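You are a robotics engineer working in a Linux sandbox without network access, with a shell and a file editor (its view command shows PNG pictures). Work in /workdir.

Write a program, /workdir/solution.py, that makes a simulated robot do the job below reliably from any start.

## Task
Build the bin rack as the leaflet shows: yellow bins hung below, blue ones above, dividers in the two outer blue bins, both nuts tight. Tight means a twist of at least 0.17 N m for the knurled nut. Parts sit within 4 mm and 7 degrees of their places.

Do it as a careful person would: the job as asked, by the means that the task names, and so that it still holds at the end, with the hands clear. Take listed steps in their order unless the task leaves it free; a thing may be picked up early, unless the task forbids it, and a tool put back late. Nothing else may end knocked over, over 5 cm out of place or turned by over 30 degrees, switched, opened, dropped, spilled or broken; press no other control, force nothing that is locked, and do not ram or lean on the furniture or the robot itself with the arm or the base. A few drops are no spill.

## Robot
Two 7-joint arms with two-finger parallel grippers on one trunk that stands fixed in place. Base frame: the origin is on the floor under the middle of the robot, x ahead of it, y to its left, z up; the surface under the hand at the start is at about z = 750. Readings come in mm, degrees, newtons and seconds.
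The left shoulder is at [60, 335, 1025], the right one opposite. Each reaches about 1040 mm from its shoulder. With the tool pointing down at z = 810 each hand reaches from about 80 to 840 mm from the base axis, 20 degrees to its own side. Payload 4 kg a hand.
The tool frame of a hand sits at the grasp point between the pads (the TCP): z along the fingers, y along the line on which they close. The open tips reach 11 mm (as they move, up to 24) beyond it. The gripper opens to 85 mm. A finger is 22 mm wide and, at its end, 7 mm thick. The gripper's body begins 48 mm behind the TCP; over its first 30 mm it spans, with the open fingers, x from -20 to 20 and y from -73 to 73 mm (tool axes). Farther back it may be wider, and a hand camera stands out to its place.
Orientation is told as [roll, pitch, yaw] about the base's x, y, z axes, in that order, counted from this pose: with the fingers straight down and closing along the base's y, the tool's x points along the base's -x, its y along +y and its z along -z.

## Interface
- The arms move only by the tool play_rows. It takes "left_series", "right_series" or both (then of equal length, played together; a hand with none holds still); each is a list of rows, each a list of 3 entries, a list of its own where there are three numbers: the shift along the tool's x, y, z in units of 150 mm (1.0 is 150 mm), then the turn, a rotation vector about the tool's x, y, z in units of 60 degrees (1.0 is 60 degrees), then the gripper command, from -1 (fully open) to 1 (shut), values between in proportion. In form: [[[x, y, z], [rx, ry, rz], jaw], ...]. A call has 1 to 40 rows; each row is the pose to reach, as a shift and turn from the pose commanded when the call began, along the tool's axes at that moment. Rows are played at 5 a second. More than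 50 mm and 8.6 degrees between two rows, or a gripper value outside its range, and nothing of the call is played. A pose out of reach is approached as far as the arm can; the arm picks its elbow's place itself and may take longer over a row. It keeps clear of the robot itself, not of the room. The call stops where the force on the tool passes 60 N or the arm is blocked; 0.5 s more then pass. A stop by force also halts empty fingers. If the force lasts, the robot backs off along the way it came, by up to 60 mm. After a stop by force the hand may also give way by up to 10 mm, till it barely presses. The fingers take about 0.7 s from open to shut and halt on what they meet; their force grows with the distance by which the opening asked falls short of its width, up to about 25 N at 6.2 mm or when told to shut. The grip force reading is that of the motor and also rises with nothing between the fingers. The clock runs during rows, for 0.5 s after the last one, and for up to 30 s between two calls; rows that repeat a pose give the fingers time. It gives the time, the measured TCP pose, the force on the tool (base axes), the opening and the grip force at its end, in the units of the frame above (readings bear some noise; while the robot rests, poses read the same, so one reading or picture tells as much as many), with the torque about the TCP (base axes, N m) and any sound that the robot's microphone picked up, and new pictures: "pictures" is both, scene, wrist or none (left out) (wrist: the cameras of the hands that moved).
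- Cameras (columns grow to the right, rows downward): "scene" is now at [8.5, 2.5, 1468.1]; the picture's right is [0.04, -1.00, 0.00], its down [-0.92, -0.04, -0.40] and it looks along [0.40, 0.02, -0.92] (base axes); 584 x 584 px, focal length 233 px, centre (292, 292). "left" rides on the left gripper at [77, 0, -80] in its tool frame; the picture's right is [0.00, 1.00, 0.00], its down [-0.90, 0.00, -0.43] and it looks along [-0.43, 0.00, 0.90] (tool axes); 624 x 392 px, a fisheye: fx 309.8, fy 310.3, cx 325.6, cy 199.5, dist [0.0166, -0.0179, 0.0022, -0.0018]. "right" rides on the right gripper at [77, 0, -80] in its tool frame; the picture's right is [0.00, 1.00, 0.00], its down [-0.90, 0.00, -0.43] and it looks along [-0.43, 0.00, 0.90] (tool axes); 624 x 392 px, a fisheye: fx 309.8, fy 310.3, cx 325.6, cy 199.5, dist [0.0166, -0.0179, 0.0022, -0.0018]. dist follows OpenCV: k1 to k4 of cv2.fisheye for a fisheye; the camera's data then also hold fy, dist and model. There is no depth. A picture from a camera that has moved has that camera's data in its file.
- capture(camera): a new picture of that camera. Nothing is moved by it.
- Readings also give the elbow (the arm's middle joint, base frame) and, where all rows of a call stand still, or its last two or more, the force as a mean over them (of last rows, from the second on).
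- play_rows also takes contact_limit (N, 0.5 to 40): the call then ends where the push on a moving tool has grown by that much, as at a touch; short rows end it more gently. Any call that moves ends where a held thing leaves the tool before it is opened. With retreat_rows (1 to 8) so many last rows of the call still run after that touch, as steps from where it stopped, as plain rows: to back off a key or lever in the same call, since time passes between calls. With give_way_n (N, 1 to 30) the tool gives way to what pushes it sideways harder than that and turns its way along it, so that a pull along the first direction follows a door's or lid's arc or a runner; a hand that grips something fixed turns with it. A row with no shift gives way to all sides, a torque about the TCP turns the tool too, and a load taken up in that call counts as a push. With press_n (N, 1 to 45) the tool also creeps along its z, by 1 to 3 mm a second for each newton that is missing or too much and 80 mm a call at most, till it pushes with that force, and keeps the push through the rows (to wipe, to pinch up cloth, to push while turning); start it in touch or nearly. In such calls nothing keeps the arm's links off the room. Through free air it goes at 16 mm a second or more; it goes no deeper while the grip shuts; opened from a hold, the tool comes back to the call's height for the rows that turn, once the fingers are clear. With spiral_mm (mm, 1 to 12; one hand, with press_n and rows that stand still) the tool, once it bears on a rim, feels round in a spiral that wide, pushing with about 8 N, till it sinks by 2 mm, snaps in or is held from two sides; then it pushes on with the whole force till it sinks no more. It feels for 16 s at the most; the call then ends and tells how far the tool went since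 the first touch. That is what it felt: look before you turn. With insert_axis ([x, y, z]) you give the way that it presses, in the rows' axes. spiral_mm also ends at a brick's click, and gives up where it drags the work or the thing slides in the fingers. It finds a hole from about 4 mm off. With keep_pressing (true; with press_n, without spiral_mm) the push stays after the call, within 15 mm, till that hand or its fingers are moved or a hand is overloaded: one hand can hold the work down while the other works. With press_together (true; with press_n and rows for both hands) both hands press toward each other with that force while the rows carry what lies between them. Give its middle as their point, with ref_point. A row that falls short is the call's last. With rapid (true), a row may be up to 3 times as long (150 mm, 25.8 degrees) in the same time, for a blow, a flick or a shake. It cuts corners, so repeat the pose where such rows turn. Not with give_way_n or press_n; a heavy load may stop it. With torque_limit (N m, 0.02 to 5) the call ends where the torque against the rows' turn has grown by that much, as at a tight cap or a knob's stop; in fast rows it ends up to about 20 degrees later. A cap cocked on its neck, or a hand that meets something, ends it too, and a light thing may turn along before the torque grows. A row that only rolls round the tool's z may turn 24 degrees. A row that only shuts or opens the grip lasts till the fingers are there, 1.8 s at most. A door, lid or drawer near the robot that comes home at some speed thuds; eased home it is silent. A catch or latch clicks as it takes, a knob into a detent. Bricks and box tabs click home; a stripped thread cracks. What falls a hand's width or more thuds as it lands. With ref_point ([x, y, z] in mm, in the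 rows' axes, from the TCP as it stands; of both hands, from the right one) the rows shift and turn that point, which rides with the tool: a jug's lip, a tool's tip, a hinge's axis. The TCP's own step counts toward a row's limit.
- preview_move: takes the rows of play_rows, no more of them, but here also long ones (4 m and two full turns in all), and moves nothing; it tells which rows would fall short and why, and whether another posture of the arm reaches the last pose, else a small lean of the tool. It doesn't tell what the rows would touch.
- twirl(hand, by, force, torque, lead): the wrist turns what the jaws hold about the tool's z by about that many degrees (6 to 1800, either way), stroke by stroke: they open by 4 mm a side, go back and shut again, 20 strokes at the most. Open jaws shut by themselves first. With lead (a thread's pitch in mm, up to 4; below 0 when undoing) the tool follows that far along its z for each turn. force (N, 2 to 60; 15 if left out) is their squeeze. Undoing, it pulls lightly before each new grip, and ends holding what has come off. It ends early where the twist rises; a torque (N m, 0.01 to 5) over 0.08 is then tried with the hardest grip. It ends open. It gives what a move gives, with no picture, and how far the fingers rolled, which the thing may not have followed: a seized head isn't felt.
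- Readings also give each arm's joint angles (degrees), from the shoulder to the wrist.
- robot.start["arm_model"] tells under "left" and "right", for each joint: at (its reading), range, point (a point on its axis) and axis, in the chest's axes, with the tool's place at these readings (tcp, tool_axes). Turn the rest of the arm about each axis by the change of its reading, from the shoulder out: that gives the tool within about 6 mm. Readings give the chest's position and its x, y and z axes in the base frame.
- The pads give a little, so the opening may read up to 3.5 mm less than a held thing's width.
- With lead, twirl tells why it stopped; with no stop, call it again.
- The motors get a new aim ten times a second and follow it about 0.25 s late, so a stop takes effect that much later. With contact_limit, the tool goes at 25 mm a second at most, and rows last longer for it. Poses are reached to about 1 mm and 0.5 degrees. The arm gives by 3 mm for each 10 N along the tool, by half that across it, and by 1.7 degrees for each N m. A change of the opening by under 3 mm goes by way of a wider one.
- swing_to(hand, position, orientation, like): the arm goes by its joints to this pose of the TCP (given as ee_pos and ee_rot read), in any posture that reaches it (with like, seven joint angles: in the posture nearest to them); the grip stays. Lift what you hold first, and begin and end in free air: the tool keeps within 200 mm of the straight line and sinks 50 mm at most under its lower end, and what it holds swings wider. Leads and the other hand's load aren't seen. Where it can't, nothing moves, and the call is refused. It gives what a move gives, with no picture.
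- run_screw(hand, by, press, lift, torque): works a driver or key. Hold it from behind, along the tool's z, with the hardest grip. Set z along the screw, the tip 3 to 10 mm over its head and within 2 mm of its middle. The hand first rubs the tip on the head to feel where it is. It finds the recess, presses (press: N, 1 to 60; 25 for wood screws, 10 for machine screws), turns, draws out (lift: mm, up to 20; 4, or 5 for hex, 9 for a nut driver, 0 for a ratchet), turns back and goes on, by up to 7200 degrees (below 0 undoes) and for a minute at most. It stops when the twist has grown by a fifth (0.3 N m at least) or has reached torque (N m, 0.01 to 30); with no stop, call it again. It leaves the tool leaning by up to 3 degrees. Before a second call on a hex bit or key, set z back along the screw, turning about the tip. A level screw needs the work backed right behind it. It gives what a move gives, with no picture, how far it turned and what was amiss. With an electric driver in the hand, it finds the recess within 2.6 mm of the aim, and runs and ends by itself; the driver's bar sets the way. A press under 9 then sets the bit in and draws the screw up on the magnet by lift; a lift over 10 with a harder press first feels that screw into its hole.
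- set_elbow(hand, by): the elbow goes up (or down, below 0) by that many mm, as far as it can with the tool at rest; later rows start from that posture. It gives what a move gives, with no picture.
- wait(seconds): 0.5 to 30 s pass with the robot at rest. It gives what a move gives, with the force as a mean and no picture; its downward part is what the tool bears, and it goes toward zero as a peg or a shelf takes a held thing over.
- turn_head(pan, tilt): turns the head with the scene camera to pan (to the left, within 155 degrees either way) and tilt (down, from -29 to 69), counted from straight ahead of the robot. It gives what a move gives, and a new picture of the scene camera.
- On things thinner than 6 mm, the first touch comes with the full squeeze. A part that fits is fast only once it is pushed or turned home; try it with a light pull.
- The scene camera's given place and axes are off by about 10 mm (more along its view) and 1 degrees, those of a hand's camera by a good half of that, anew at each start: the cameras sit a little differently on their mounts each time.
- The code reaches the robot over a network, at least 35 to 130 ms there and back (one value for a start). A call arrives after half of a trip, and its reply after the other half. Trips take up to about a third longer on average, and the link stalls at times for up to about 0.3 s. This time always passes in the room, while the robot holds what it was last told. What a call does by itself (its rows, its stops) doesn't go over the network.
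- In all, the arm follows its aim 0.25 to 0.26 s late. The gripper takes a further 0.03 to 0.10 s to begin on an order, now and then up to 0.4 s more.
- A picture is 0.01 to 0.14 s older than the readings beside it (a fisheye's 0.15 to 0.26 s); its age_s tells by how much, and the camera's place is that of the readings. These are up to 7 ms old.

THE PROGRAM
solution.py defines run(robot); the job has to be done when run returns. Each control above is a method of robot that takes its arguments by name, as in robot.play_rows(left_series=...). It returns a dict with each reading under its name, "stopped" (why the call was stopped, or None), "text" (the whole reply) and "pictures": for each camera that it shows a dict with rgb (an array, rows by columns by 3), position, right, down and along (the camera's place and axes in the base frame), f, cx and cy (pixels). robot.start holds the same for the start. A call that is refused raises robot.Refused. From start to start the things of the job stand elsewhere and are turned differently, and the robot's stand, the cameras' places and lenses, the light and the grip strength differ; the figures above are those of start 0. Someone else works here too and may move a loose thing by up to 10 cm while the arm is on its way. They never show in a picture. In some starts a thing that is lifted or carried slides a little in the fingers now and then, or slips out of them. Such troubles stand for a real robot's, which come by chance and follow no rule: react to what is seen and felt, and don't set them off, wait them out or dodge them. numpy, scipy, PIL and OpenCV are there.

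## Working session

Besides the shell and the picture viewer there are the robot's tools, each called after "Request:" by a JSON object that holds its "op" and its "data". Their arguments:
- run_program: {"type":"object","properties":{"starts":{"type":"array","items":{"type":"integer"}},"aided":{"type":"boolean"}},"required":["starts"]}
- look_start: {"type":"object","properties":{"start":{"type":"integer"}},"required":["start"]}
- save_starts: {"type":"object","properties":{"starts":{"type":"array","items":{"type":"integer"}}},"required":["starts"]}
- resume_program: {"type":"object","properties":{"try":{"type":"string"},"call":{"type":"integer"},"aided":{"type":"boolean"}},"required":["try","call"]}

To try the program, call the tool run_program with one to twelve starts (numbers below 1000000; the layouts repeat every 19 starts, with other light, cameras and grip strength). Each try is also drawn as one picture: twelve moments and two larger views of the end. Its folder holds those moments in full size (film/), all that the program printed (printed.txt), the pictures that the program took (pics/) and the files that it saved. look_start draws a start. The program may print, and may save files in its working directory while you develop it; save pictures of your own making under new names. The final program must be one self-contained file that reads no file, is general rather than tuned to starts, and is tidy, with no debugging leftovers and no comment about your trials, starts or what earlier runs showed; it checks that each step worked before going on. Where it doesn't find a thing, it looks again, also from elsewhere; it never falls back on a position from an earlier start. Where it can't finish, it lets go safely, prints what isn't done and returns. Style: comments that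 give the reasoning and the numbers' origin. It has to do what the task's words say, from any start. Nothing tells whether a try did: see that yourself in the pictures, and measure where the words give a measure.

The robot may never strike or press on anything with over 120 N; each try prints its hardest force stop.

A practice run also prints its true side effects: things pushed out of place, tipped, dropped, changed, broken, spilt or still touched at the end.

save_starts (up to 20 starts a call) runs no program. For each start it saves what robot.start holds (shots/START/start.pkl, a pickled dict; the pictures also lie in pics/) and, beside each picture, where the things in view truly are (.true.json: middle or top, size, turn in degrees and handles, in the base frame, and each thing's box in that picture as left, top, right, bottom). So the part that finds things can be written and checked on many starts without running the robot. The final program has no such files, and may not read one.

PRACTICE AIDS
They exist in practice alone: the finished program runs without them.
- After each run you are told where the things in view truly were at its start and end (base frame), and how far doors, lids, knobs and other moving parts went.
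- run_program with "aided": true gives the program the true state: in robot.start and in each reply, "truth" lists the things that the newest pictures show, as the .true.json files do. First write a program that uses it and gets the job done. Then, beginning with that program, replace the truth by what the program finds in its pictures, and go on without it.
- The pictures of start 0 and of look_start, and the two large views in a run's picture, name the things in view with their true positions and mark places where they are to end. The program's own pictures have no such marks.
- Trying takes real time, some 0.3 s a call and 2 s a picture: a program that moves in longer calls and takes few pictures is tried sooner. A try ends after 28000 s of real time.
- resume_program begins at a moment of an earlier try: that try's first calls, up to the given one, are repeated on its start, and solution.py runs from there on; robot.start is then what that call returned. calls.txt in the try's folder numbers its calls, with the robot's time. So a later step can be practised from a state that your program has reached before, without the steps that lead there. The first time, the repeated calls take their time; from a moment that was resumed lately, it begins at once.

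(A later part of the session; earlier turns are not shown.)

```bash
cd /workdir; cat src/p92_look.py
```

```text
# ----------------------------------------------------------------------------
# Looking: the survey of the table and closer looks
# ----------------------------------------------------------------------------
# Where the left camera looks on the table (x, y), from which height, with which yaw, pitch and
# opening; the right one mirrors it.  Many yaws and openings, as these views also calibrate it.
SURVEY = [(480, 250, 1110, 15, 5, 85), (640, 300, 1090, 25, -10, 60), (560, 60, 1100, 90, 22, 85),
          (560, 280, 1110, 90, 10, 35), (560, 480, 1110, 90, 5, 10), (720, 420, 1100, 180, 22, 85),
          (460, 380, 1100, 180, 5, 60), (660, 150, 1090, 180, 18, 35), (560, 540, 1110, 265, 15, 10),
          (560, 200, 1100, 265, 5, 85)]
TABLE = ((590, -70), (340, 690))  # middle and half size of the part of the table that the arms reach
RACK_SCORE = 0.42  # the rack in its place has half its edges or more borne out, elsewhere a third


def viewpoint(spot, height, R):
    """The tool's pose at which the camera sees a spot from that height, above the fingers in its picture."""
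    ray = R @ turn(y=-11) @ UP
    eye = spot + ray * (height - spot[2]) / ray[2]
    return pose(eye - R @ MOUNT[:3, 3], R)


class Looker(Mover):
    """Keeps the world's model true to what the cameras show."""

    def __init__(self, robot):
        super().__init__(robot)
        self.looks = 0  # each new look is taken from somewhat elsewhere
        self.rack_sure = False  # it was searched for, and found, since the last part went on
        self.first = None  # the survey's views and finds, if it found the whole kit

    @property
    def rack(self):
        """The foot and all that is on it."""
        return [part for part in self.world.parts if part.placed]

    def open_places(self):
        """The empty places of the first step that has any."""
        return next(filter(None, ([place for place in step if not place.part] for step in self.steps)), [])

    def missing(self):
        """How many parts of each (kind, colour) the leaflet needs beyond the known ones."""
        wanted = collections.Counter((place.kind, place.colour) for step in self.steps for place in step)
        return wanted - collections.Counter((part.kind, part.colour) for part in self.world.parts)

    def tour(self):
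        """Views of the whole table, by both hands at once."""
        views, (back, out) = [], [(0, 0), (50, 60), (-10, 110), (80, 20)][self.looks % 4]
        self.looks += 1
        for x, y, height, yaw, pitch, opening in SURVEY:
            paths = {}
            for hand in self.rig.hands:
                side = SIDE[hand.name]
                hand.order = opening
                goal = viewpoint(np.array([x - back, side * (y + out), 770]), height, tool_axes(side * yaw, pitch))
                paths[hand] = hand.way(goal, 42)
            if self.rig.play(paths, rest=3, picture=True):
                views += [hand.look() for hand in self.rig.hands]
            else:
                views += [hand.view() for hand in self.rig.hands]
        return views

    def circle(self, spot):
        """Near views of a spot from up to six sides, by the hand on its side of the table."""
        hand, views = self.rig.left if spot[1] > 0 else self.rig.right, []
        self.park(self.rig.other(hand))
        hand.order = 85
        self.looks += 1
        for i, yaw in enumerate(SIDE[hand.name] * (np.arange(-20, 300, 55) + 18 * (self.looks % 3))):
            heights = (1060, 1110, 1000) if i % 2 else (1000, 1050, 1100)  # the higher views take in more
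            tools = np.array([viewpoint(np.r_[spot[:2], 770], height, tool_axes(yaw, pitch, roll))
                              for height in heights for pitch, roll in
                              ((0, 0), (15, 0), (-15, 0), (10, 20), (10, -20), (30, 0), (-30, 0))])
            tools = [T for T in tools[reach_margin(hand.name, tools) > 12]
                     if self.world.room(gripper_shape(85), T) > 25]
            path = next(filter(None, (self.path_to(hand, T) for T in tools[:3])), None)
            if path:
                self.follow(hand, path, picture=True)
                views.append(hand.view())
        return views

    def survey(self):
        """Calibrates the hand cameras and finds the kit."""
        views, pairs = self.tour(), []
        own = {hand: [view for view in views if view.hand is hand] for hand in self.rig.hands}
        for hand in self.rig.hands:
            hand.mount = find_mount(own[hand])
            for view in own[hand]:
                view.set_mount(hand.mount)
            matches = matched_rays(own[hand])
            if not matches:
                raise Setback("the pictures show too little")
            hand.mount = level_mount(hand.mount, own[hand], matches)
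            pairs += matches
        search, parts = Search(views, *TABLE), []
        for kind, colour, count in KIT:
            parts += search.find(kind, colour, count, parts)
        if not parts or parts[0].kind != "foot":
            raise Setback("the rack's foot is not in sight")
        for hand in self.rig.hands:
            hand.mount = calibrate(hand.mount, own[hand], [Part(p.kind, p.pose, p.colour) for p in parts])
        for part in parts:
            self.refit(part, search.nearest_views(part), parts)
        self.world.clutter = search.clutter(pairs, parts)
        self.world.grid, self.world.bare = search.grid, search.bareness()
        self.world.parts = [piece for part in parts for piece in pieces(part)]
        self.steps = leaflet(parts[0])
        if not self.missing():
            self.first = [view.packed() for view in views], [copy.copy(part) for part in self.world.parts]

    def look_closely(self, spot):
        """Gives the views and whether all is found."""
        views = self.circle(spot)
        return views, bool(views) and self.update(Hunt(views, spot[:2], (230, 230), spot, self.first), spot, 170)

    def look_again(self, near, everywhere):
        """Closely around a spot; while anything is missing, over the whole table, and closely at other spots."""
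        views, found = self.look_closely(near)
        if found and not everywhere:
            return
        for hand in self.rig.hands:
            self.park(hand)
        hunt = Hunt(views + self.tour(), *TABLE, near, self.first)
        self.update(hunt, near, np.inf)
        self.world.bare = hunt.bareness()
        spots = [part.middle for part in sorted(hunt.doubtful, key=lambda part: -part.score)[:1]]
        spots += [near + turn(z=137.5 * self.looks + angle) @ (100 * X) for angle in (0, 180)]
        del hunt, views
        for spot in spots[:2]:
            if self.missing():
                self.look_closely(spot)

    def update(self, search, near, radius):
        """Checks what lies around a spot and looks there for all that is missing; says if all is found."""
        parts, foot = self.world.parts, self.rack[0]
        rack_found = foot.shape.distance(apply(inverse(foot.pose), near[None]))[0] > radius or self.find_rack(search)
        for part in [p for p in parts if not p.placed and p.kind != "holder"]:
            if np.linalg.norm((part.middle - near)[:2]) < radius:
                views = search.nearest_views(part)
                score = self.relocate(part, views) * colour_agreement(part, views, parts)
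                self.note("check", str(part), part.pose[:3, 3], score)
                if score < LEAST_SCORE[part.kind]:
                    parts.remove(part)
        for place in next((step for step in self.steps if not all(p.part for p in step)), []) if rack_found else []:
            if place.part and place.kind != "nut" and self.faulty(place, search):
                parts.remove(place.part)
                place.part = None
            if not place.part and self.missing()[place.kind, place.colour]:
                self.look_on(place, search)
        search.slots = [p.pose @ pose([0, y, 0]) for p in parts if p.kind == "holder" for y in HOLDER_SLOTS]
        search.slots += [slot(place).pose for place in self.steps[4] if place.part]
        for (kind, colour), count in self.missing().items():
            for part in search.find(kind, colour, count, parts):
                self.note("found", part, part.pose, search.nearest_views(part)[::-1], part.score)
                part.stray = True
                parts.append(part)
        if self.missing()["divider", COLOURS["divider"]] == 2:  # the holder may have been moved away with both
            others = [part for part in parts if part.kind != "holder"]
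            for pair in search.find("full holder", None, 1, others):
                if not any(overlap(pair, part) for part in parts):
                    parts[:] = others + pieces(pair)
        return rack_found and not self.missing()

    def find_rack(self, search):
        """Fits the rack where it was, or else wherever its plate shows."""
        def fit_at(T):
            move = T @ inverse(foot.pose)
            for part in self.rack:
                part.pose = move @ part.pose
            return self.check_rack(search.nearest_views(foot)[:4], (4, 4, 1, 0, 0, 1.5)), foot.pose

        foot = self.rack[0]
        before, middle = foot.pose, pose(foot.shape.middle)
        best = fit_at(before)
        if best[0] < RACK_SCORE + 0.06:
            starts = [T @ middle @ pose(rotation=turn(z=yaw)) @ inverse(middle)
                      for _, T in search.candidates("foot", foot.colour, turn(), 4) for yaw in (0, 180)]
            best = max([best] + [fit_at(shifted(T, (before[2, 3] - T[2, 3]) * UP)) for T in starts],
                       key=lambda entry: entry[0])
        self.rack_sure = fit_at(best[1] if best[0] > RACK_SCORE else before)[0] > RACK_SCORE
        return self.rack_sure

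    def look_on(self, place, search):
        """Looks for a part in its place, or caught on the way down to it."""
        part = Part(place.kind, place.pose, place.colour)
        views = search.nearest_views(part)[:4]
        if self.sits(place, part, views):
            place.book(part)
            self.world.parts.append(part)
            return
        tries = []
        for height in np.arange(2, place.entry + 4, 5):
            part.pose = shifted(place.pose, height * UP)
            score = fit(part, views, self.world.parts, (3, 3, 3, 4, 4, 3), (4, 3, 2, 1.4, 1, 0.7))
            tries.append((score * colour_agreement(part, views, self.world.parts), part.pose))
        score, part.pose = max(tries, key=lambda entry: entry[0])
        self.note("on rack", part, place.pose, views, score)
        loose = [other for other in self.world.parts if not other.placed]
        if score > LEAST_SCORE[part.kind] + 0.08 and not any(overlap(part, other, 4) for other in loose):
            part.stray = True
            self.world.parts.append(part)

    def sits(self, place, part, views):
        """Whether the views show the part in the place, well within the task's 4 mm and 7 degrees."""
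        part.pose = place.pose
        score = self.refit(part, views, spread=(2, 2, 2, 2, 2, 1))
        score *= colour_agreement(part, views, self.world.parts)
        distance, angle = place.miss(part)
        self.note("OFF", score, np.r_[(inverse(place.pose) @ part.pose)[:3, 3], turn_vector(inverse(place.pose) @ part.pose)])
        return score > LEAST_SCORE[part.kind] and distance < 3.5 and angle < 5.5

    def faulty(self, place, search):
        """Whether a part that was placed is now plainly gone or off; one that is mostly hidden gets the benefit."""
        part, before = place.part, place.part.pose
        score = fit(part, search.nearest_views(part), self.world.parts, (1.5, 1.5, 1.5, 1.5, 1.5, 1))
        distance, angle = place.miss(part)
        self.note("review", str(part), score, part.seen, distance, angle)
        if part.kind != "bin" or score < LEAST_SCORE["bin"]:  # a bin has play, and its divider's place goes with it
            part.pose = before
        return part.seen > part.shape.lengths.sum() / 8 and (score < 0.33 or distance > 4.5 or angle > 7)

    def refit(self, part, views, blockers=None, spread=(3, 3, 1.0, 0.5, 0.5, 2), riders=()):
        before = part.pose
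        spread = np.array(spread, float)
        if part.kind in ROUND and abs(part.pose[2, 2]) > 0.9:
            spread[5] = 0
        if part.kind == "foot":
            spread[3:5] = 0
            part.pose = pose(part.pose[:3, 3], turn(z=heading(part.pose)))
        blockers = self.world.parts if blockers is None else blockers
        score = fit(part, views, blockers, spread, riders=riders)
        self.note("refit", part, before, views, score)
        return score

    def relocate(self, part, views):
        """Refits from several starts across the picture, since a thin part can lock onto a slot or a shadow."""
        before, tries = part.pose, []
        across = before[:3, 1] if part.kind in FLAT and lean(before) < 45 else views[0].tool[:3, 1]
        for side in (0, -2.5, 2.5, -5, 5):
            part.pose = shifted(before, side * across)
            tries.append((fit(part, views, self.world.parts, (3, 3, 1, 0.5, 0.5, 1)), part.pose))
        part.pose = max(tries, key=lambda entry: entry[0])[1]
        return self.refit(part, views)

    def check_rack(self, views, spread):
        return self.refit(self.rack[0], views, spread=spread, riders=self.rack[1:])

    def measure_grip(self, hand, view):
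        """Finds how the part sits in the fingers: as it did, or slid down between them."""
        part, tool = hand.load, hand.tool
        before, tries = tool @ hand.grip, []
        down = unit(np.cross(tool[:3, 1], np.cross(tool[:3, 1], UP)) + 1e-3 * tool[:3, 2])
        frame = pose(tool[:3, 3], np.c_[np.cross(tool[:3, 1], down), tool[:3, 1], down])
        # Of a round part the fingers leave too little to see to tell its turn, and nothing turns it.
        spread, doubt = ((0.4, 0, 3, 0, 0, 0), 0.6) if part.kind in ROUND else ((3, 0, 3, 0, 4, 0), 0.8)
        for slide in (0, -4, 4, 8, 12, 16, 20, 24):
            part.pose = shifted(before, slide * down)
            score = fit(part, [view], self.world.parts, spread, (5, 3.5, 2.5, 2, 1.4, 1, 0.7, 0.7, 0.7), frame=frame)
            # Chance bears out a third of any outline; a move has to be clearly better than none.
            evidence = part.seen * (score - 0.33) * (doubt if gap(part.pose, before)[0] > 3 else 1)
            tries.append((evidence, score, part.seen, part.pose))
        evidence, score, part.seen, part.pose = max(tries, key=lambda entry: entry[0])
        self.note("grip", part, before, [view], score)
        if evidence < 3:
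            part.pose = before
        hand.grip = inverse(tool) @ part.pose

    def post_watcher(self, hand, holds):
        """Puts the free hand where its camera sees the held part from the side, if there is such a place."""
        watcher = self.rig.other(hand)
        ranges = ((270, 0), (330, 0.5)) if hand.load.kind in LONG else ((195, 0), (250, 0.7))
        options = [(cost + extra, T) for distance, extra in ranges
                   for cost, T in self.world.lookouts(watcher, holds, distance)]
        watcher.order = 10
        for cost, T in sorted(options, key=lambda pair: pair[0])[:8]:
            path = self.path_to(watcher, T)
            if path:
                self.follow(watcher, path)
                self.note("lookout", cost, T[:3, 3], T[:3, 2])
                if hand.can_follow(holds):
                    return watcher
        self.note("NO LOOKOUT")
        self.park(watcher)
        return None

    def side_view(self, watcher):
        """A picture by the watching hand, moved to where it shows the rack as the working hand found it."""
        view = watcher.look()
        poses = [part.pose for part in self.rack]
        self.check_rack([view], (3, 3, 3, 0, 0, 0.4))
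        view.set_mount(inverse(view.tool) @ poses[0] @ inverse(self.rack[0].pose) @ view.camera)
        for part, T in zip(self.rack, poses):
            part.pose = T
        return view

    def observe(self, hand, watcher):
        if watcher:
            self.measure_grip(hand, self.side_view(watcher))
        elif hand.load.kind not in FLAT:
            self.measure_grip(hand, hand.look())
```

```bash
cd /workdir; cat src/p94_work.py src/p98_job.py
```

```text
# ----------------------------------------------------------------------------
# Handling the parts
# ----------------------------------------------------------------------------
class Worker(Looker):
    """Takes parts, brings them to the rack and seats them."""

    def sight(self, hand, part, views):
        """Refits a part that a hand is coming to take, from the table or from the other hand."""
        giver = self.rig.other(hand)
        if giver.load is part:
            if len(views) == 1:
                self.measure_grip(giver, views[0])
            self.refit(part, views, spread=(2.5, 2.5, 2.5, 1.5, 1.5, 1.5))
        elif len(views) == 1:
            self.relocate(part, views)
        else:
            self.refit(part, views, spread=(2, 2, 1, 0.5, 0.5, 1.5))
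        # The newest view is judged alone: the part may have been moved since the one before.
        if fit(part, views[-1:], self.world.parts, np.zeros(6), (1.0,)) < LEAST_SCORE[part.kind]:
            raise Setback(f"the {part} is not where it was", part)

    def grip(self, hand, part, grasp, symmetry):
        """Closes in on a part with two looks and shuts the fingers on it."""
        self.world.failed.append((hand, grasp))
        hand.order, hand.grasp, hand.tries = grasp.wide, grasp, 0
        held, views = symmetry @ grasp.pose, []
        self.travel(hand, backed(part.pose @ held, STANDOFF), picture=True)
        views.append(hand.view())
        self.sight(hand, part, views)
        self.world.missed.append(grasp.fingertips(part.pose @ held))
        if hand.play(line(hand.aim, backed(part.pose @ held, 32), 8), rest=2, picture=True, contact_limit=6):
            raise Setback(f"the fingers met something above the {part}", part)
        views.append(hand.view())
        self.sight(hand, part, views)
        goal = part.pose @ held
        stop = hand.play([backed(goal, 32), *line(backed(goal, 32), goal, 3)], rest=1, contact_limit=5)
        self.note("down", stop, hand)
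        if stop and gap(hand.tool, goal)[0] > max(4, grasp.depth - 1.5):  # past the grasp's spot, a hold will do
            raise Setback(f"the fingers met something at the {part}", part)
        tips = apply(goal, gripper_shape(round(grasp.width)).corners)[:, 2].min()
        if stop or (tips < apply(part.pose, part.shape.corners)[:, 2].min() + 1.5 and not self.rig.other(hand).load):
            # Nearer to what the part lies on than a picture can tell: touch that, then allow for the tips' swing.
            swing = (tip_depth(grasp.width) - tip_depth(grasp.wide)) * -goal[2, 2]
            if not stop:
                hand.play(line(hand.aim, shifted(goal, -(swing + 4) * UP), 0.7), contact_limit=2.5)
            hand.play([shifted(hand.tool, swing * UP)], rest=1)
        hand.set_opening(0, rest=1)
        self.note("shut", hand.opening, grasp.width, hand)
        if not hand.holds or hand.opening > grasp.width + 2.5:
            raise Setback(f"the grip on the {part} reads {hand.opening} mm", part)
        self.world.missed.pop()
        # The pads have centred the part and turned it flat to them.
        slip = inverse(hand.tool) @ part.pose @ held
        hand.grip = pose(slip[:3, 3] * [1, 0, 1], turn(y=turn_vector(slip)[1])) @ inverse(grasp.pose)
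        hand.load, part.pose = part, hand.tool @ hand.grip

    def take(self, part, move):
        hand = move.hand
        self.park(self.rig.other(hand))
        if hand.astray:
            self.park(hand)
        self.grip(hand, part, move.grasp, inverse(part.pose) @ move.at)
        stop = self.lift(hand, picture=True)
        if stop:
            raise Setback(stop)
        if part.kind not in FLAT:
            self.measure_grip(hand, hand.view())

    def release(self, hand):
        """Opens a little and draws back; gives the view from there."""
        part, hand.load = hand.load, None
        hand.set_opening(hand.grasp.loose, rest=1)
        stop = self.draw_back(hand)
        if stop:
            raise Setback(stop, part)
        return hand.view()

    def hand_over(self, errand):
        giver, taker = errand.take.hand, errand.put.hand
        self.note("HANDOVER", giver.name, errand.meetings[0][:3, 3], errand.meetings[0][:3, 2])
        self.park(taker)
        self.follow(giver, next(filter(None, (self.path_to(giver, T) for T in errand.meetings)), None))
        self.grip(taker, errand.part, errand.put.grasp, errand.symmetry)
        self.release(giver)
        self.park(giver)

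    def bring(self, hand, place, to):
        """Carries the part to just over its place; gives the hand that then watches it, if any."""
        hand.grip = hand.grip @ inverse(inverse(place.pose) @ to)
        hand.load.pose = hand.tool @ hand.grip

        def tool_at(height):
            return place.pose @ pose(height * UP) @ inverse(hand.grip)

        self.travel(hand, place.pose @ pose(place.lead) @ inverse(hand.grip), picture=True)
        view = hand.view()
        if place.kind not in FLAT:
            self.measure_grip(hand, view)
        if not place.carrier:
            return None
        if self.check_rack([view], (2, 2, 0.7, 0, 0, 0.4)) < RACK_SCORE - 0.05 and not self.rack_sure:
            raise Setback("the rack is not where it was", self.rack[0])
        if place.kind == "divider":
            self.refit(place.carrier.part, [view], spread=(1, 1, 0.7, 1, 1, 0.5))
        hand.raise_elbow()
        if place.kind not in FLAT:
            return None
        return self.post_watcher(hand, [hand.aim, tool_at(place.rise / 2), tool_at(0), backed(tool_at(0), STANDOFF)])

    def seat(self, hand, place, watcher):
        part = hand.load
        seating = Seating(hand, place.pose, lambda: self.observe(hand, watcher), self.note)
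        if watcher:
            seating.observe()
        seating.move(place.entry + 8, 4)
        seating.observe()
        seating.weigh()
        seating.move(place.entry + 2, 2)
        seating.feel(max(place.entry - (21 if place.kind != "divider" else 10), 3.5))
        seating.slide(3.5)
        seating.land()
        views = [self.release(hand)] + ([self.side_view(watcher)] if watcher else [])
        if not self.sits(place, part, views):
            raise Setback(f"the {part} does not sit in its place", part)

    def stand(self, hand, place):
        """Down onto the table, or a board on it, by touch."""
        part, seating = hand.load, Seating(hand, place.pose, None, self.note)
        seating.weigh()
        seating.move(-4, 2, contact_limit=3)
        seating.land()
        self.refit(part, [self.release(hand)], spread=(2, 2, 2, 2, 2, 2))

    def deliver(self, errand):
        """Does the rest of an errand whose part is in the hand."""
        if errand.meetings:
            self.hand_over(errand)
        hand, place = errand.put.hand, errand.place
        watcher = self.bring(hand, place, errand.put.to)
        self.note("BROUGHT", hand, place, watcher)
        if place.carrier:
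            self.seat(hand, place, watcher)
        else:
            self.stand(hand, place)


# ----------------------------------------------------------------------------
# The job
# ----------------------------------------------------------------------------
PATIENCE = 9  # setbacks in a row after which the job is given up


class Job(Tightener):
    """Decides what to do next; after a setback it backs off, looks again and plans anew."""

    def __init__(self, robot):
        super().__init__(robot)
        self.setback, self.setbacks = None, 0  # the last one, till it is dealt with, and how many in a row

    def holds(self, part):
        return list(itertools.product(self.rig.hands, GRASPS[part.kind]))

    def stations(self, part):
        """Places where a part can stand for a while: a divider in a free blue bin, the others on the table."""
        if part.kind == "divider":
            places = [slot(place) for place in self.steps[4][1:3]]
            return [p for p in places if not any(overlap(Part("divider", p.pose), other) for other in self.world.parts)]
        spots = itertools.islice(self.world.bare_spots(part, np.eye(3)), 30)
        return (Place(part.kind, part.colour, None, T, 9) for T in spots)

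    def to_station(self, holds, part, source, goal=None, later=None):
        """An errand to a station from which one hand will get to the goal, in the world as it is later."""
        later, tried = later or self.world, []
        stations = (s for s in self.stations(part) if not goal or later.direct(self.holds(part), part, s.pose, goal))
        for station in stations:
            errand = self.world.direct(holds, part, source, station)
            if errand:
                return errand
            tried.append(station)
        takes = self.world.moves(holds, part, source, None)[:20]
        return next(filter(None, (self.world.relay(takes, part, station) for station in tried[:3])), None)

    def roundabout(self, holds, part, source, place):
        """An errand for a part that no single hold brings to its place."""
        takes = self.world.moves(holds, part, source, None)
        # Big parts pass easily from hand to hand; small ones are better stood down on the way.
        ways = [lambda: self.world.relay(takes, part, place), lambda: self.to_station(holds, part, source, place)]
        if not takes:
            return None
        if part.kind not in LONG and lean(part.pose) < 20:
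            ways.reverse()
        return ways[0]() or ways[1]()

    def salvage(self, part, place):
        """An errand with any grasp that fits; if need be it only takes the part, and the rest is planned then."""
        holds = itertools.product(self.rig.hands, GRASPS[part.kind] + SPARE_GRASPS[part.kind])
        takes = self.world.moves(holds, part, part.pose, None)[:60]
        if not takes:
            return None
        holds = [(take.hand, take.grasp) for take in takes]
        return (self.world.direct(holds, part, part.pose, place) or self.to_station(holds, part, part.pose)
                or Errand(takes[0].cost, part, takes[0], None, None))

    def rescue(self, part):
        """An errand that fetches a part out early if the growing rack would wall it in, or None."""
        own = max(i for i, step in enumerate(self.steps) if step[0].suits(part))
        before = [place for step in self.steps[:own] for place in step if not place.part]
        later, holds = copy.copy(self.world), self.holds(part)
        later.parts = [p for p in self.world.parts if p is part or not any(place.suits(p) for place in before)]
        later.parts += [Part(place.kind, place.pose, place.colour, placed=True) for place in before]
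        if before and not later.can_take(holds, part) and self.world.can_take(holds, part):
            return self.to_station(holds, part, part.pose, self.steps[own][0], later)
        return None

    def choose(self):
        """The next errand: the cheapest one of the cheapest way to share the parts among the places."""
        for part in self.world.parts:
            if not part.placed and part.kind not in ("holder", "divider") and (errand := self.rescue(part)):
                return errand
        places = self.open_places()
        parts = [part for part in self.world.parts if places[0].suits(part)]
        if not parts:
            raise Setback(f"no {places[0]} is in sight")
        errands = [[self.world.direct(self.holds(p), p, p.pose, place) for p in parts] for place in places]
        costs = np.array([[errand.cost if errand else 30.0 for errand in row] for row in errands])
        costs -= 40 * np.array([part.stray for part in parts])  # they go first, as they may lie in the way
        pairs = sorted(zip(*linear_sum_assignment(costs)), key=lambda pair: costs[pair])
        for i, j in pairs + [pair for pair in np.ndindex(costs.shape) if pair not in pairs]:
            part, place = parts[j], places[i]
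            errand = (errands[i][j] or self.roundabout(self.holds(part), part, part.pose, place)
                      or (part.stray and self.salvage(part, place)))
            if errand:
                return errand
        for part in parts:
            part.stray = True
        raise Setback(f"no hand can bring the {places[0]} to its place", parts[0])

    def go_on_with(self, hand, retry):
        """An errand for the part in a hand, as it now sits there: to its place once more, or else aside."""
        part, grasp = hand.load, copy.copy(hand.grasp)
        grasp.pose = inverse(hand.grip)
        holds, places = [(hand, grasp)], self.open_places()
        hand.tries += 1
        if retry and hand.tries < 3:
            errands = [errand for place in places if (errand := self.world.direct(holds, part, None, place))]
            errand = min(errands, key=lambda e: e.cost) if errands else self.roundabout(holds, part, None, places[0])
            if errand:
                return errand
        return self.to_station(holds, part, None) or self.lay_aside(hand)

    def lay_aside(self, hand):
        """Puts the load down as it is tilted, well away from the rack; how it comes to rest has to be seen."""
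        part = hand.load
        for T in itertools.islice(self.world.bare_spots(part, part.pose[:3, :3]), 150):
            tool = T @ inverse(hand.grip)
            if (all(separation(part.shape, T, p.shape, p.pose, 70) == 70 for p in self.rack)
                    and reach_margin(hand.name, np.array([tool, backed(tool, STANDOFF)])).min() > 12
                    and self.world.room(hand.body.shape, tool, [part]) > 10
                    and (path := self.path_to(hand, shifted(tool, 35 * UP)))):
                self.follow(hand, path)
                break
        self.let_go(hand)
        raise Setback(f"the {part} had to be laid down", part)

    def carry_out(self, errand):
        self.note("PLAN", errand)
        if not errand.take.hand.load:
            self.take(errand.part, errand.take)
        if not errand.place:
            errand = self.go_on_with(errand.take.hand, retry=True)
            self.note("PLAN", errand)
        self.deliver(errand)
        if errand.place in self.open_places():
            errand.place.book(errand.part)
            self.progress()

    def progress(self):
        self.setbacks, self.rack_sure = 0, False
        self.world.failed, self.world.missed = [], []

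    def lower(self, hand):
        """Straight down till something bears what the fingers hold."""
        tips = apply(hand.tool, hand.body.shape.corners)[:, 2].min()
        hand.play(line(hand.aim, shifted(hand.aim, (TABLE_Z - 3 - tips) * UP), 4), contact_limit=3)

    def let_go(self, hand):
        self.lower(hand)
        self.release(hand)

    def back_off(self):
        """Takes the hands out of whatever they were doing."""
        for hand in [hand for hand in self.rig.hands if not hand.load]:
            busy = self.world.room(hand.body.shape, hand.tool) < 15
            if hand.order == 0 and not busy and not self.rig.other(hand).load:
                hand.set_opening(0, rest=3)
                if busy := hand.opening > 1.2:  # the fingers have caught a slipping part again
                    self.lower(hand)
            if busy:
                hand.set_opening(max(hand.order, hand.grasp.wide if hand.grasp else 0))
                self.draw_back(hand)
        for hand in self.rig.hands:
            if hand.load and self.world.room(hand.load.shape, hand.load.pose, [hand.load]) < 8:
                self.lift(hand)

    def forget(self, part):
        for place in itertools.chain(*self.steps):
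            if place.part is part:
                place.part = None
        if part in self.world.parts:
            self.world.parts.remove(part)

    def recover(self):
        """Frees the hands, then looks for what has gone astray."""
        foot, astray = self.rack[0], self.setback.part
        if astray and astray not in [foot] + [hand.load for hand in self.rig.hands]:
            self.forget(astray)
        self.back_off()
        for hand in self.rig.hands:
            if hand.load:
                part = hand.load
                self.carry_out(self.go_on_with(hand, retry=astray is not foot))
                if part.placed:
                    return
                astray = foot
        self.look_again((astray or foot).middle, everywhere=not astray)

    def work(self):
        """Does the next thing."""
        loose = [place for step in self.steps[-1:] for place in step if place.part and not place.tight]
        if not self.steps:
            self.survey()
        elif self.setback:
            self.recover()
        elif loose:
            self.tighten(loose[0])
            self.progress()
        else:
            self.carry_out(self.choose())
        self.setback = None

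    def undone(self):
        if not self.steps:
            return ["the whole rack"]
        places = [place for step in self.steps for place in step]
        return ([f"placing a {place}" for place in places if not place.part]
                + ["tightening a nut" for place in self.steps[-1] if not place.tight])

    def build(self):
        while self.undone() and self.setbacks < PATIENCE:
            self.note("STEP")
            try:
                self.work()
            except Setback as setback:
                print(f"Setback: {setback}.")
                self.setback, self.setbacks = setback, self.setbacks + 1
                self.note("SETBACK", setback)

    def finish(self):
        """Lets go, looks the rack over and parks the hands; gives what is not done."""
        faults = []
        try:
            self.back_off()
            for hand in self.rig.hands:
                if hand.load:
                    self.let_go(hand)
            if not self.undone():
                middle = self.rack[0].middle
                search = Search(self.circle(middle), middle[:2], (230, 230))
                if search.views and self.find_rack(search):
                    faults = [f"a {place} is off its place" for step in self.steps for place in step
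                              if self.faulty(place, search)]
            for hand in self.rig.hands:
                self.park(hand)
        except Setback as setback:
            print(f"Setback: {setback}.")
        return self.undone() + faults


def run(robot):
    job = Job(robot)
    job.build()
    undone = job.finish()
    print("Not done: " + "; ".join(undone) + "." if undone else "The rack is built and both nuts are tight.")
```

```bash
cd /workdir; cat src/p8a_plan.py
```

```text
# ----------------------------------------------------------------------------
# Planning: grasps, room and routes
# ----------------------------------------------------------------------------
ARMS_APART = 170.0  # the links are up to 110 mm thick, and the robot picks its elbows' places itself
LITTER = 45.0  # the height of pens, pegs and parts that someone may have moved
STANDOFF = 70.0  # from this far back, the camera has the grasped spot in the middle of its picture


def separation(shape, T, other, other_T, far=30.0):
    """The gap between two shapes, up to far: wherever convex solids meet, an edge of one is in the other."""
    relative = inverse(T) @ other_T
    least = far
    for a, b, move in ((shape, other, relative), (other, shape, inverse(relative))):
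        middle = apply(move, b.middle)
        if np.linalg.norm(middle - np.clip(middle, a.low, a.high)) > b.radius + far:
            return far
        points = apply(move, b.points)
        points = points[((points > a.low - far) & (points < a.high + far)).all(1)]
        if len(points):
            least = min(least, a.distance(points).min())
    return least


class Grasp:
    """A way to hold a part: the tool's pose in the part's frame, and the openings that go with it."""

    def __init__(self, contact, closing, approach, width, depth, play, cost):
        axes = np.c_[np.cross(closing, approach), closing, approach]
        self.pose = pose(np.add(contact, approach * (depth - tip_depth(width))), axes)
        self.width, self.depth, self.cost = width, depth, cost
        self.wide, self.loose = round(min(width + 2 * play, 85)), round(width + 5)

    def fingertips(self, tool):
        return apply(tool, [[0, s * (self.wide / 2 + 3.5), tip_depth(self.wide)] for s in (-1, 1)])


def pinches(contact, closing, approach, width, depths, leans=(0, 15, 30), cost=0.0, plays=(9, 4)):
    """Grasps of one spot: leaning about the closing line, with the tips so deep beyond the spot."""
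    return [Grasp(contact, flip * closing, turn(*(angle * closing)) @ approach, width, depth, play,
                  cost + 0.03 * abs(angle) + 0.5 * i + 0.7 * j)
            for angle in sorted({s * a for a in leans for s in (-1, 1)}) for flip in (-1, 1)
            for i, depth in enumerate(depths) for j, play in enumerate(plays)]


def all_grasps():
    """Each kind's grasps; those that cost 3 or more serve to pick up what has fallen over."""
    grasps = {kind: [] for kind in ("bin", "rail", "sign", "sleeve", "nut", "divider")}
    grasps["bin"] += pinches((0, 35.9, 32), Y, -Z, 9.6, (18, 9))  # hook and back wall together
    grasps["bin"] += pinches((0, 8, 33), X, -Z, 53.8, (22, 14, 6, 2), cost=0.3)
    grasps["bin"] += pinches((0, 0, 10), X, Z, 53.8, (12,), cost=3)
    grasps["bin"] += pinches((0, -22, 16), X, Y, 53.8, (10,), cost=3)
    grasps["bin"] += pinches((0, 20, 16), X, -Y, 53.8, (10,), cost=3)
    for s in (-1, 1):
        grasps["bin"] += pinches((s * 25.6, 17.5, 32), X, -Z, BIN_WALL, (20, 8), (0,), 1.0, (5,))
        grasps["bin"] += pinches((s * 25.6, -23, 29), X, -Z, BIN_WALL, (16, 8), (0, 15, 30), 1.5, (5,))
        grasps["bin"] += pinches((s * 16, 24, 19.7), Z, -s * X, 39.4, (8,), (0, 20), 3)
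        for x in (-34, 34):
            grasps["rail"] += pinches((x, 0, 17.8), Z, s * Y, 35.6, (6, 4), (0,), 3)
        for x in (-119.5, 119.5):
            grasps["sign"] += pinches((x, 0, 13.25), Z, s * Y, 7.9, (5, 3), (0,), 3, (6,))
        grasps["divider"] += pinches((0, 0, 14), X, s * Y, 46.4, (0.9,), (0,), 3)
    # On a side wall the pads have to miss the ribs and the lip, even when they are a little off.
    grasps["bin"] = [grasp for grasp in grasps["bin"] if all(
        separation(gripper_shape(round(grasp.width) + 2), grasp.pose @ pose(off * X), SHAPES["bin"], np.eye(4)) > 0
        for off in (-1.5, 1.5))]
    for x in (0, -25, 25, -50, 50):
        grasps["rail"] += pinches((x, 0, 26), Y, -Z, 3.2, (19, 11, 6), cost=abs(x) / 30)
        grasps["sign"] += pinches((x, 0, 40), Y, -Z, 3.4, (19, 13, 7), cost=abs(x) / 30)
    grasps["sleeve"] += pinches((0, 0, 24), Y, -Z, 19.6, (15, 8, 3), (0, 30, 40, 50), plays=(12, 5))
    grasps["sleeve"] += pinches((0, 0, 24), Y, -Z, 19.6, (8, 3), (8, 17), 1, (5,))
    grasps["sleeve"] += pinches((0, 0, 20), Y, -Z, 19.6, (2,), (50, 90), 3)
    grasps["nut"] += pinches((0, 0, 15), Y, -Z, 24, (11, 5), (0,), plays=(12, 5))
    grasps["nut"] += pinches((0, 0, 15), Y, -Z, 24, (7, 3.5), (15, 25), 0.5, (12, 5))
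    grasps["nut"] += pinches((0, 0, 4), Y, Z, 15.8, (3,), (0, 15), 3)
    grasps["nut"] += pinches((0, 0, -2), Y, X, 15.8, (6,), (0,), 3)
    grasps["divider"] += pinches((0, 0, 37), Y, -Z, 2.8, (23, 18, 9), plays=(7,))
    grasps["divider"] += pinches((0, 0, 43), X, -Z, 21.8, (2,), (0, 20), 2, (6,))
    return grasps


def spare_grasps():
    """For a part that lies where the usual grasps find no room: from every side, with little play."""
    def all_round(contact, closing, width, depths, cost=3.0):
        return [grasp for angle in range(0, 360, 15) for grasp in pinches(
            contact, closing, turn(*(angle * closing)) @ np.roll(closing, 1), width, depths, (0,), cost, (6, 3))]

    def by_corner(spot, closing, width):
        """On the rim of a divider that lies flat, where a leaning pad comes down with its corner alone."""
        grasps = []
        for down, angle in itertools.product((Y, -Y), range(-45, 46, 15)):
            approach = turn(*(angle * closing)) @ down
            edge = np.cross(closing, approach)
            tip = np.add(spot, 0.9 * down - 11 * np.sign(round(edge @ down, 3)) * edge)
            grasps += pinches(tip, closing, approach, width, (0,), (0,), 3 + abs(angle) / 20, (6, 3))
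        return grasps

    grasps = {"bin": all_round((0, 28, 19.7), Z, 39.4, (4,), 4) + pinches((0, -39.4, 17), Y, -Z, BIN_WALL, (3,), cost=4),
              "rail": [], "sign": [],
              "sleeve": pinches((0, 0, 18), Z, X, 35.7, (2, -3), (0,), 3, (6, 3)),
              "nut": all_round((0, 0, 15), Y, 24, (5, 2)),
              "divider": all_round((0, 0, 20), Y, 2.8, (-2, -9)) + by_corner((0, 0, 41), X, 21.8)}
    for y, z in ((0, 20), (22, 30), (22, 9), (-20, 9), (-18, 28)):
        grasps["bin"] += all_round((0, y, z), X, 53.8, (6,))
    for s in (-1, 1):
        for x in (34 * s, 102 * s):
            grasps["rail"] += all_round((x, 0, 17.8), Y, 3.2, (0, -8)) + all_round((x, 0, 17.8), Z, 35.6, (3,))
        grasps["sign"] += all_round((s * 119.5, 0, 13.25), Z, 7.9, (2,)) + all_round((s * 60, 0, 30), Z, 42, (2,))
        grasps["sleeve"] += all_round((0, 0, 18 + 8 * s), Y, 19.6, (4, 1))
        grasps["divider"] += by_corner((0, 0, 17 + 8 * s), X, 46.4) + by_corner((17 * s, 0, 17), Z, 34)
    grasps["divider"] += by_corner((0, 0, 23.65), Z, 47.3)
    return grasps


GRASPS, SPARE_GRASPS = all_grasps(), spare_grasps()
SYMMETRIES = {"bin": [np.eye(4)],
              "nut": [pose(rotation=turn(z=a)) for a in range(0, 360, 15)],
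              "sleeve": [pose([0, 0, z], turn(x=over) @ turn(z=a))
                         for z, over in ((0, 0), (35.7, 180)) for a in range(0, 360, 15)],
              **{kind: [np.eye(4), pose(rotation=turn(z=180))] for kind in ("rail", "sign", "divider")}}


def can_share(part, first, second, symmetry):
    """Whether a second hand can come to a part that the first one holds, and the first can then leave."""
    giver, taker = first.pose, symmetry @ second.pose
    opened = gripper_shape(second.wide)
    return (all(separation(gripper_shape(first.loose), backed(giver, d), opened, backed(taker, e)) > 2.5
                for d, e in ((0, 0), (0, 15), (0, 35), (15, 0), (35, 0)))
            and all(separation(opened, backed(taker, d), part.shape, np.eye(4)) > 0.3 for d in (0, 15)))


# at, to: the part's poses, among its symmetric ones, where the hand takes it and where it puts it
Move = collections.namedtuple("Move", "cost hand grasp at to")
# take and put are the same move, or else the part changes hands at one of the meetings
Errand = collections.namedtuple("Errand", "cost part take put place meetings symmetry", defaults=((), None))
# Where two hands may meet: before the chest, at a lean of up to 90 degrees.
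MEETINGS = np.array([pose(spot, turn(z=azimuth) @ turn(y=dip) @ turn(z=roll) @ DOWN)
                     for spot in itertools.product((420, 520), (-90, 0, 90), (890, 950, 1020))
                     for azimuth in range(0, 360, 30) for dip in range(15, 91, 15) for roll in range(0, 360, 15)])


class World:
    """What is known to be where."""

    def __init__(self):
        self.parts, self.clutter = [], np.zeros((0, 3))
        self.grid = self.bare = None  # a map of the free table
        # The holds that went wrong lately, and where fingertips then met something or nothing.
        self.failed, self.missed = [], []

    def room(self, shape, T, ignore=()):
        """The gap between a shape and the nearest thing, up to 30 mm."""
        least = min([30.0] + [separation(shape, T, p.shape, p.pose) for p in self.parts if p not in ignore])
        points = apply(inverse(T), self.clutter)
        points = points[((points > shape.low - 40) & (points < shape.high + 40)).all(1)]
        # The clutter's points lie loosely on its surface, so it gets 10 mm more.
        return min(least, shape.distance(points).min() - 10) if len(points) else least

    def hand_cost(self, part, T, grasp, taking):
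        """What speaks against the hand's way in (taking) or out at a part at T; inf if it is barred."""
        tool = T @ grasp.pose
        gripper = gripper_shape(grasp.wide if taking else grasp.loose)
        ground = apply(T, part.shape.corners)[:, 2].min() if taking else TABLE_Z
        tips = apply(tool, gripper_shape(round(grasp.width)).corners)[:, 2]
        if tips.min() < min(ground, GROUNDS[1]) + 0.4:
            return np.inf
        ways = [(gripper, backed(tool, d)) for d in (0, 15, 35, STANDOFF)]
        if taking and min(separation(shape, at, part.shape, T) for shape, at in ways[:2]) < 0.3:
            return np.inf
        if not (taking and part.stray):  # that may also be drawn out aslant
            ways += [(gripper_shape(round(grasp.width)), shifted(tool, h * UP)) for h in (20, 50, 90)]
        # A hung bin is located by its rail and a divider by its holder, so the fingers may come close to those.
        guide = {("bin", False): "rail", ("divider", True): "holder"}.get((part.kind, taking))
        guides = [p for p in self.parts if p.kind == guide and (p.placed or taking)]
        least = 30.0
        for shape, at in ways:
            least = min(least, self.room(shape, at, [part] + guides))
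            if min([least] + [separation(shape, at, p.shape, p.pose) for p in guides]) < 1.2:
                return np.inf
        misses = sum(np.linalg.norm(grasp.fingertips(tool)[:, None] - tips, axis=2).min() < 8 for tips in self.missed)
        return 0.4 * max(0.0, 7 - least) + 0.04 * max(0.0, 20 - least) + 2 * misses

    def way_out(self, hand):
        """The direction in which a load comes free: straight up, unless it has fallen under something."""
        part, gripper = hand.load, hand.body.shape

        def scraping(way):
            return 8 * (1 - way[2]) + sum(max(0.0, 2 - self.room(shape, shifted(T, distance * way), [part]))
                                          for shape, T in ((part.shape, part.pose), (gripper, hand.tool))
                                          for distance in range(7, 57, 7))

        on_post = part.kind in ROUND + LONG and self.room(part.shape, part.pose, [part]) < -2.5
        if on_post or not part.stray:
            return UP
        slants = [turn(z=a) @ turn(y=slant) @ UP for a in range(0, 360, 45) for slant in (25, 55)]
        return min([UP, -hand.tool[:3, 2]] + slants, key=scraping)

    def stances(self, hand, part, T, grasp, rise):
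        """A part at T looks the same turned by its symmetries: those poses with their cost in reach."""
        poses = np.array([T @ S for S in SYMMETRIES[part.kind]])
        tools = poses @ grasp.pose
        steep = tools[:, 2, 2] < -0.55
        if not steep.any():
            return []
        poses, tools = poses[steep], tools[steep]
        margin = np.min([reach_margin(hand.name, T)
                         for T in (tools, shifted(tools, rise * UP), backed(tools, STANDOFF))], axis=0)
        costs = 0.12 * np.maximum(0, 25 - margin) + 0.3 * np.maximum(0, 14 - margin)
        return sorted([(c, P) for c, P, m in zip(costs, poses, margin) if m > 7], key=lambda pair: pair[0])

    def best_stance(self, stances, part, grasp, taking):
        best = (np.inf, None)
        for cost, T in stances:
            if cost >= best[0]:
                break
            best = min(best, (cost + self.hand_cost(part, T, grasp, taking), T), key=lambda pair: pair[0])
        return best

    def can_take(self, holds, part):
        return any(self.best_stance(self.stances(hand, part, part.pose, grasp, 45), part, grasp, True)[0] < np.inf
                   for hand, grasp in holds)

    def moves(self, holds, part, source, place):
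        """Ways to take a part at source and put it in a place with one of the holds (hand, grasp), best first.

        Either end may be None.  With both given, the search stops once the best way is known.
        """
        options, free = [], [(0.0, None)]
        for hand, grasp in holds:
            take = free if source is None else self.stances(hand, part, source, grasp, 45)
            put = take and (self.stances(hand, part, place.pose, grasp, place.rise) if place else free)
            if put:
                cost = grasp.cost + self.failed.count((hand, grasp))
                options.append((cost + take[0][0] + put[0][0], cost, hand, grasp, take, put))
        moves = []
        for least, cost, hand, grasp, take, put in sorted(options, key=lambda option: option[0]):
            if source is not None and place and moves and least >= moves[0].cost:
                break
            take_cost, at = take[0] if take is free else self.best_stance(take, part, grasp, True)
            if take_cost < np.inf:
                put_cost, to = put[0] if put is free else self.best_stance(put, part, grasp, False)
                if put_cost < np.inf:
                    moves.append(Move(cost + take_cost + put_cost, hand, grasp, at, to))
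                    moves.sort(key=lambda move: move.cost)
        return moves

    def direct(self, holds, part, source, place):
        moves = self.moves(holds, part, source, place)
        return Errand(moves[0].cost, part, moves[0], moves[0], place) if moves else None

    def relay(self, takes, part, place):
        """An errand on which one hand passes the part to the other in the air, or None."""
        hands = {take.hand.rig.other(take.hand) for take in takes}
        puts = self.moves(itertools.product(hands, GRASPS[part.kind]), part, None, place)
        pairs = [(take, put) for take in takes for put in puts if take.hand is not put.hand]
        for take, put in sorted(pairs, key=lambda pair: pair[0].cost + pair[1].cost):
            for S in SYMMETRIES[part.kind][::3 if part.kind in ROUND else 1]:
                if can_share(part, take.grasp, put.grasp, S):
                    meetings = self.meetings(part, take, put, S)
                    if meetings:
                        return Errand(take.cost + put.cost + 3, part, take, put, place, meetings, S)
        return None

    def meetings(self, part, take, put, symmetry):
        """Poses of the giving tool, best first, at which both arms have the part well within reach."""
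        poses = MEETINGS @ inverse(take.grasp.pose)
        takers = poses @ symmetry @ put.grasp.pose
        margin = np.min([reach_margin(hand.name, backed(tools, d))
                         for hand, tools in ((take.hand, MEETINGS), (put.hand, takers)) for d in (0, STANDOFF)], axis=0)
        # Low, so that a fall is short, and with both hands from above.
        costs = -np.minimum(margin, 30) + 0.05 * poses[:, 2, 3] + 15 * np.maximum(MEETINGS[:, 2, 2], takers[:, 2, 2])
        found, gripper = [], gripper_shape(60)
        for i in np.argsort(np.where(margin > 14, costs, np.inf))[:min(300, (margin > 14).sum())]:
            bodies = [(part.shape, poses[i])] + [(gripper, backed(T[i], d)) for T in (MEETINGS, takers) for d in (0, STANDOFF)]
            if (arms_apart(take.hand.name, MEETINGS[i:i + 1], put.hand.name, takers[i])[0] > 130
                    and all(apply(T, shape.corners)[:, 2].min() > TABLE_Z + 60 and self.room(shape, T, [part]) > 28
                            for shape, T in bodies)):
                found.append(MEETINGS[i])
                if len(found) == 5:
                    break
        return found

    def bare_spots(self, part, attitude):
        """Poses on free table, those first that both hands reach best."""
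        nearest = min(p.middle[0] for p in self.parts)  # the floor beyond the table's edge looks bare too
        spots = np.array([(x, y, 0) for x in np.arange(nearest, 700, 12) for y in range(-560, 561, 12)])
        under, ranked = part.shape.points[::4] - part.shape.middle, []
        span = 360 // len(SYMMETRIES[part.kind]) if attitude[2, 2] == 1 else 360
        for R in (turn(z=yaw) @ attitude for yaw in range(0, span, 30)):
            free = self.bare[self.grid.cells(spots[:, None] + under @ R.T)].min(1) > 0.7
            T = resting(part.kind, R, *-(R @ part.shape.middle)[:2], TABLE_Z)
            ranked += [shifted(T, spot) for spot in spots[free]]
        chosen = []
        for T in sorted(ranked, key=lambda T: np.linalg.norm(apply(T, part.shape.middle)[:2] - [450, 0])):
            if all(gap(T, other)[0] > 50 or gap(T, other)[1] > 70 for other in chosen):
                if self.room(part.shape, T, [part]) > 14:
                    chosen.append(T)
                    yield T

    def routes(self, hand, goal):
        """Ways for a hand and its load to goal, each as three strings of poses: up, across and down.

        The way across is as low as things allow, so that what slips out does not fall far.
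        """
        start, load, other = hand.aim, [hand.load] if hand.load else [], hand.rig.other(hand).body
        bodies = [(gripper_shape(round(max(hand.opening, hand.order)), filled=True), np.eye(4))]
        bodies += [(part.shape, hand.grip) for part in load]

        def room(tool):
            placed = [(shape, tool @ T) for shape, T in bodies]
            return min(min(self.room(shape, T, load), separation(shape, T, other.shape, other.pose),
                           apply(T, shape.corners)[:, 2].min() - TABLE_Z - LITTER) for shape, T in placed)

        def upright(a, b):
            return blend(a, b, np.linspace(0, 1, 2 + int(gap(a, b)[0] / 12)))

        straight = sweep(hand.name, start, goal, 40)
        run = np.cumsum([0] + [distance + angle for distance, angle in map(gap, straight, straight[1:])])
        # Only near its ends, where the hand is slow, may a way come closer to things; a load may slide down.
        first, last = (min(room(T) - 1, 8) for T in (start, goal))
        needs = np.minimum(np.minimum(first + 0.3 * run, last + 0.3 * (run[-1] - run)), 26 if load else 18)
        margin = min(4, reach_margin(hand.name, start[None])[0] - 1)
        apart = min(ARMS_APART - 20, hand.apart(start[None])[0] - 5)
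        inward = unit((shoulder(hand.name) - straight[20, :3, 3]) * [1, 1, 0])
        for bow in (0, 60, -60, 130):
            across = [shifted(T, bow * np.sin(np.pi * s) * inward) for T, s in zip(straight, np.linspace(0, 1, 41))]
            lifts = [next((h for h in range(0, 300, 12) if room(shifted(T, h * UP)) >= need), 300)
                     for T, need in zip(across, needs)]
            lifts = np.max(lifts - (run[:, None] - run) ** 2 / 80, axis=1)  # rounded off over each obstacle
            across = np.array([shifted(T, h * UP) for T, h in zip(across, lifts)])
            legs = upright(start, across[0]), across, upright(across[-1], goal)
            poses = np.concatenate(legs)
            if (reach_margin(hand.name, poses).min() > margin and hand.apart(poses).min() > apart
                    and all(room(T) >= need for leg, wanted in zip(legs, (first, 0.6 * needs - 4, last))
                            for T, need in zip(leg, np.broadcast_to(wanted, len(leg))))):
                yield legs

    def lookouts(self, hand, holds, distance):
        """Poses from which the hand's camera sees the other hand's load from the side, best first.

        holds: the poses that the other hand will take meanwhile; the first is the one to look at.
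        """
        other, angles = hand.rig.other(hand), list(itertools.product(range(0, 360, 15), (22, 32, 45)))
        part, spot = other.load, holds[0][:3, 3]
        axes = [tool_axes(yaw, dip - 65) for yaw, dip in angles]  # the camera looks 25 degrees off the tool's z
        tools = np.array([pose(spot - R @ (distance * MOUNT[:3, 2] + MOUNT[:3, 3]), R) for R in axes])
        looks, margin = tools[:, :3, :3] @ MOUNT[:3, 2], reach_margin(hand.name, tools)
        # The holding camera cannot tell what moves in the plane between the pads: look across that.
        costs = (4 * (1 - np.abs(looks @ other.tool[:3, 1])) + 0.08 * np.maximum(0, 30 - margin)
                 + 0.001 * np.linalg.norm(tools[:, :3, 3] - hand.aim[:3, 3], axis=1))
        possible = np.all([margin > 10] + [hand.apart(tools, T) > ARMS_APART for T in holds], 0)
        gripper, holder, found = gripper_shape(10), other.body, []
        points = apply(holds[0] @ other.grip, part.shape.points[::3])
        for cost, T in sorted(zip(costs[possible], tools[possible]), key=lambda pair: pair[0]):
            if (apply(T, gripper.corners)[:, 2].min() > TABLE_Z + 50 and self.room(gripper, T, [part]) > 22
                    and all(separation(gripper, T, holder.shape, hold) > 22
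                            and separation(gripper, T, part.shape, hold @ other.grip) > 22 for hold in holds)):
                eyes = apply(T, MOUNT[:3, 3]) + 0 * points
                hidden = np.any([p.shape.crosses(apply(inverse(p.pose), points), apply(inverse(p.pose), eyes))
                                 for p in self.parts + [holder] if p is not part], axis=0)
                found.append((cost + 3 * hidden.mean(), T))
                if len(found) == 12:
                    break
        return sorted(found, key=lambda pair: pair[0])
```

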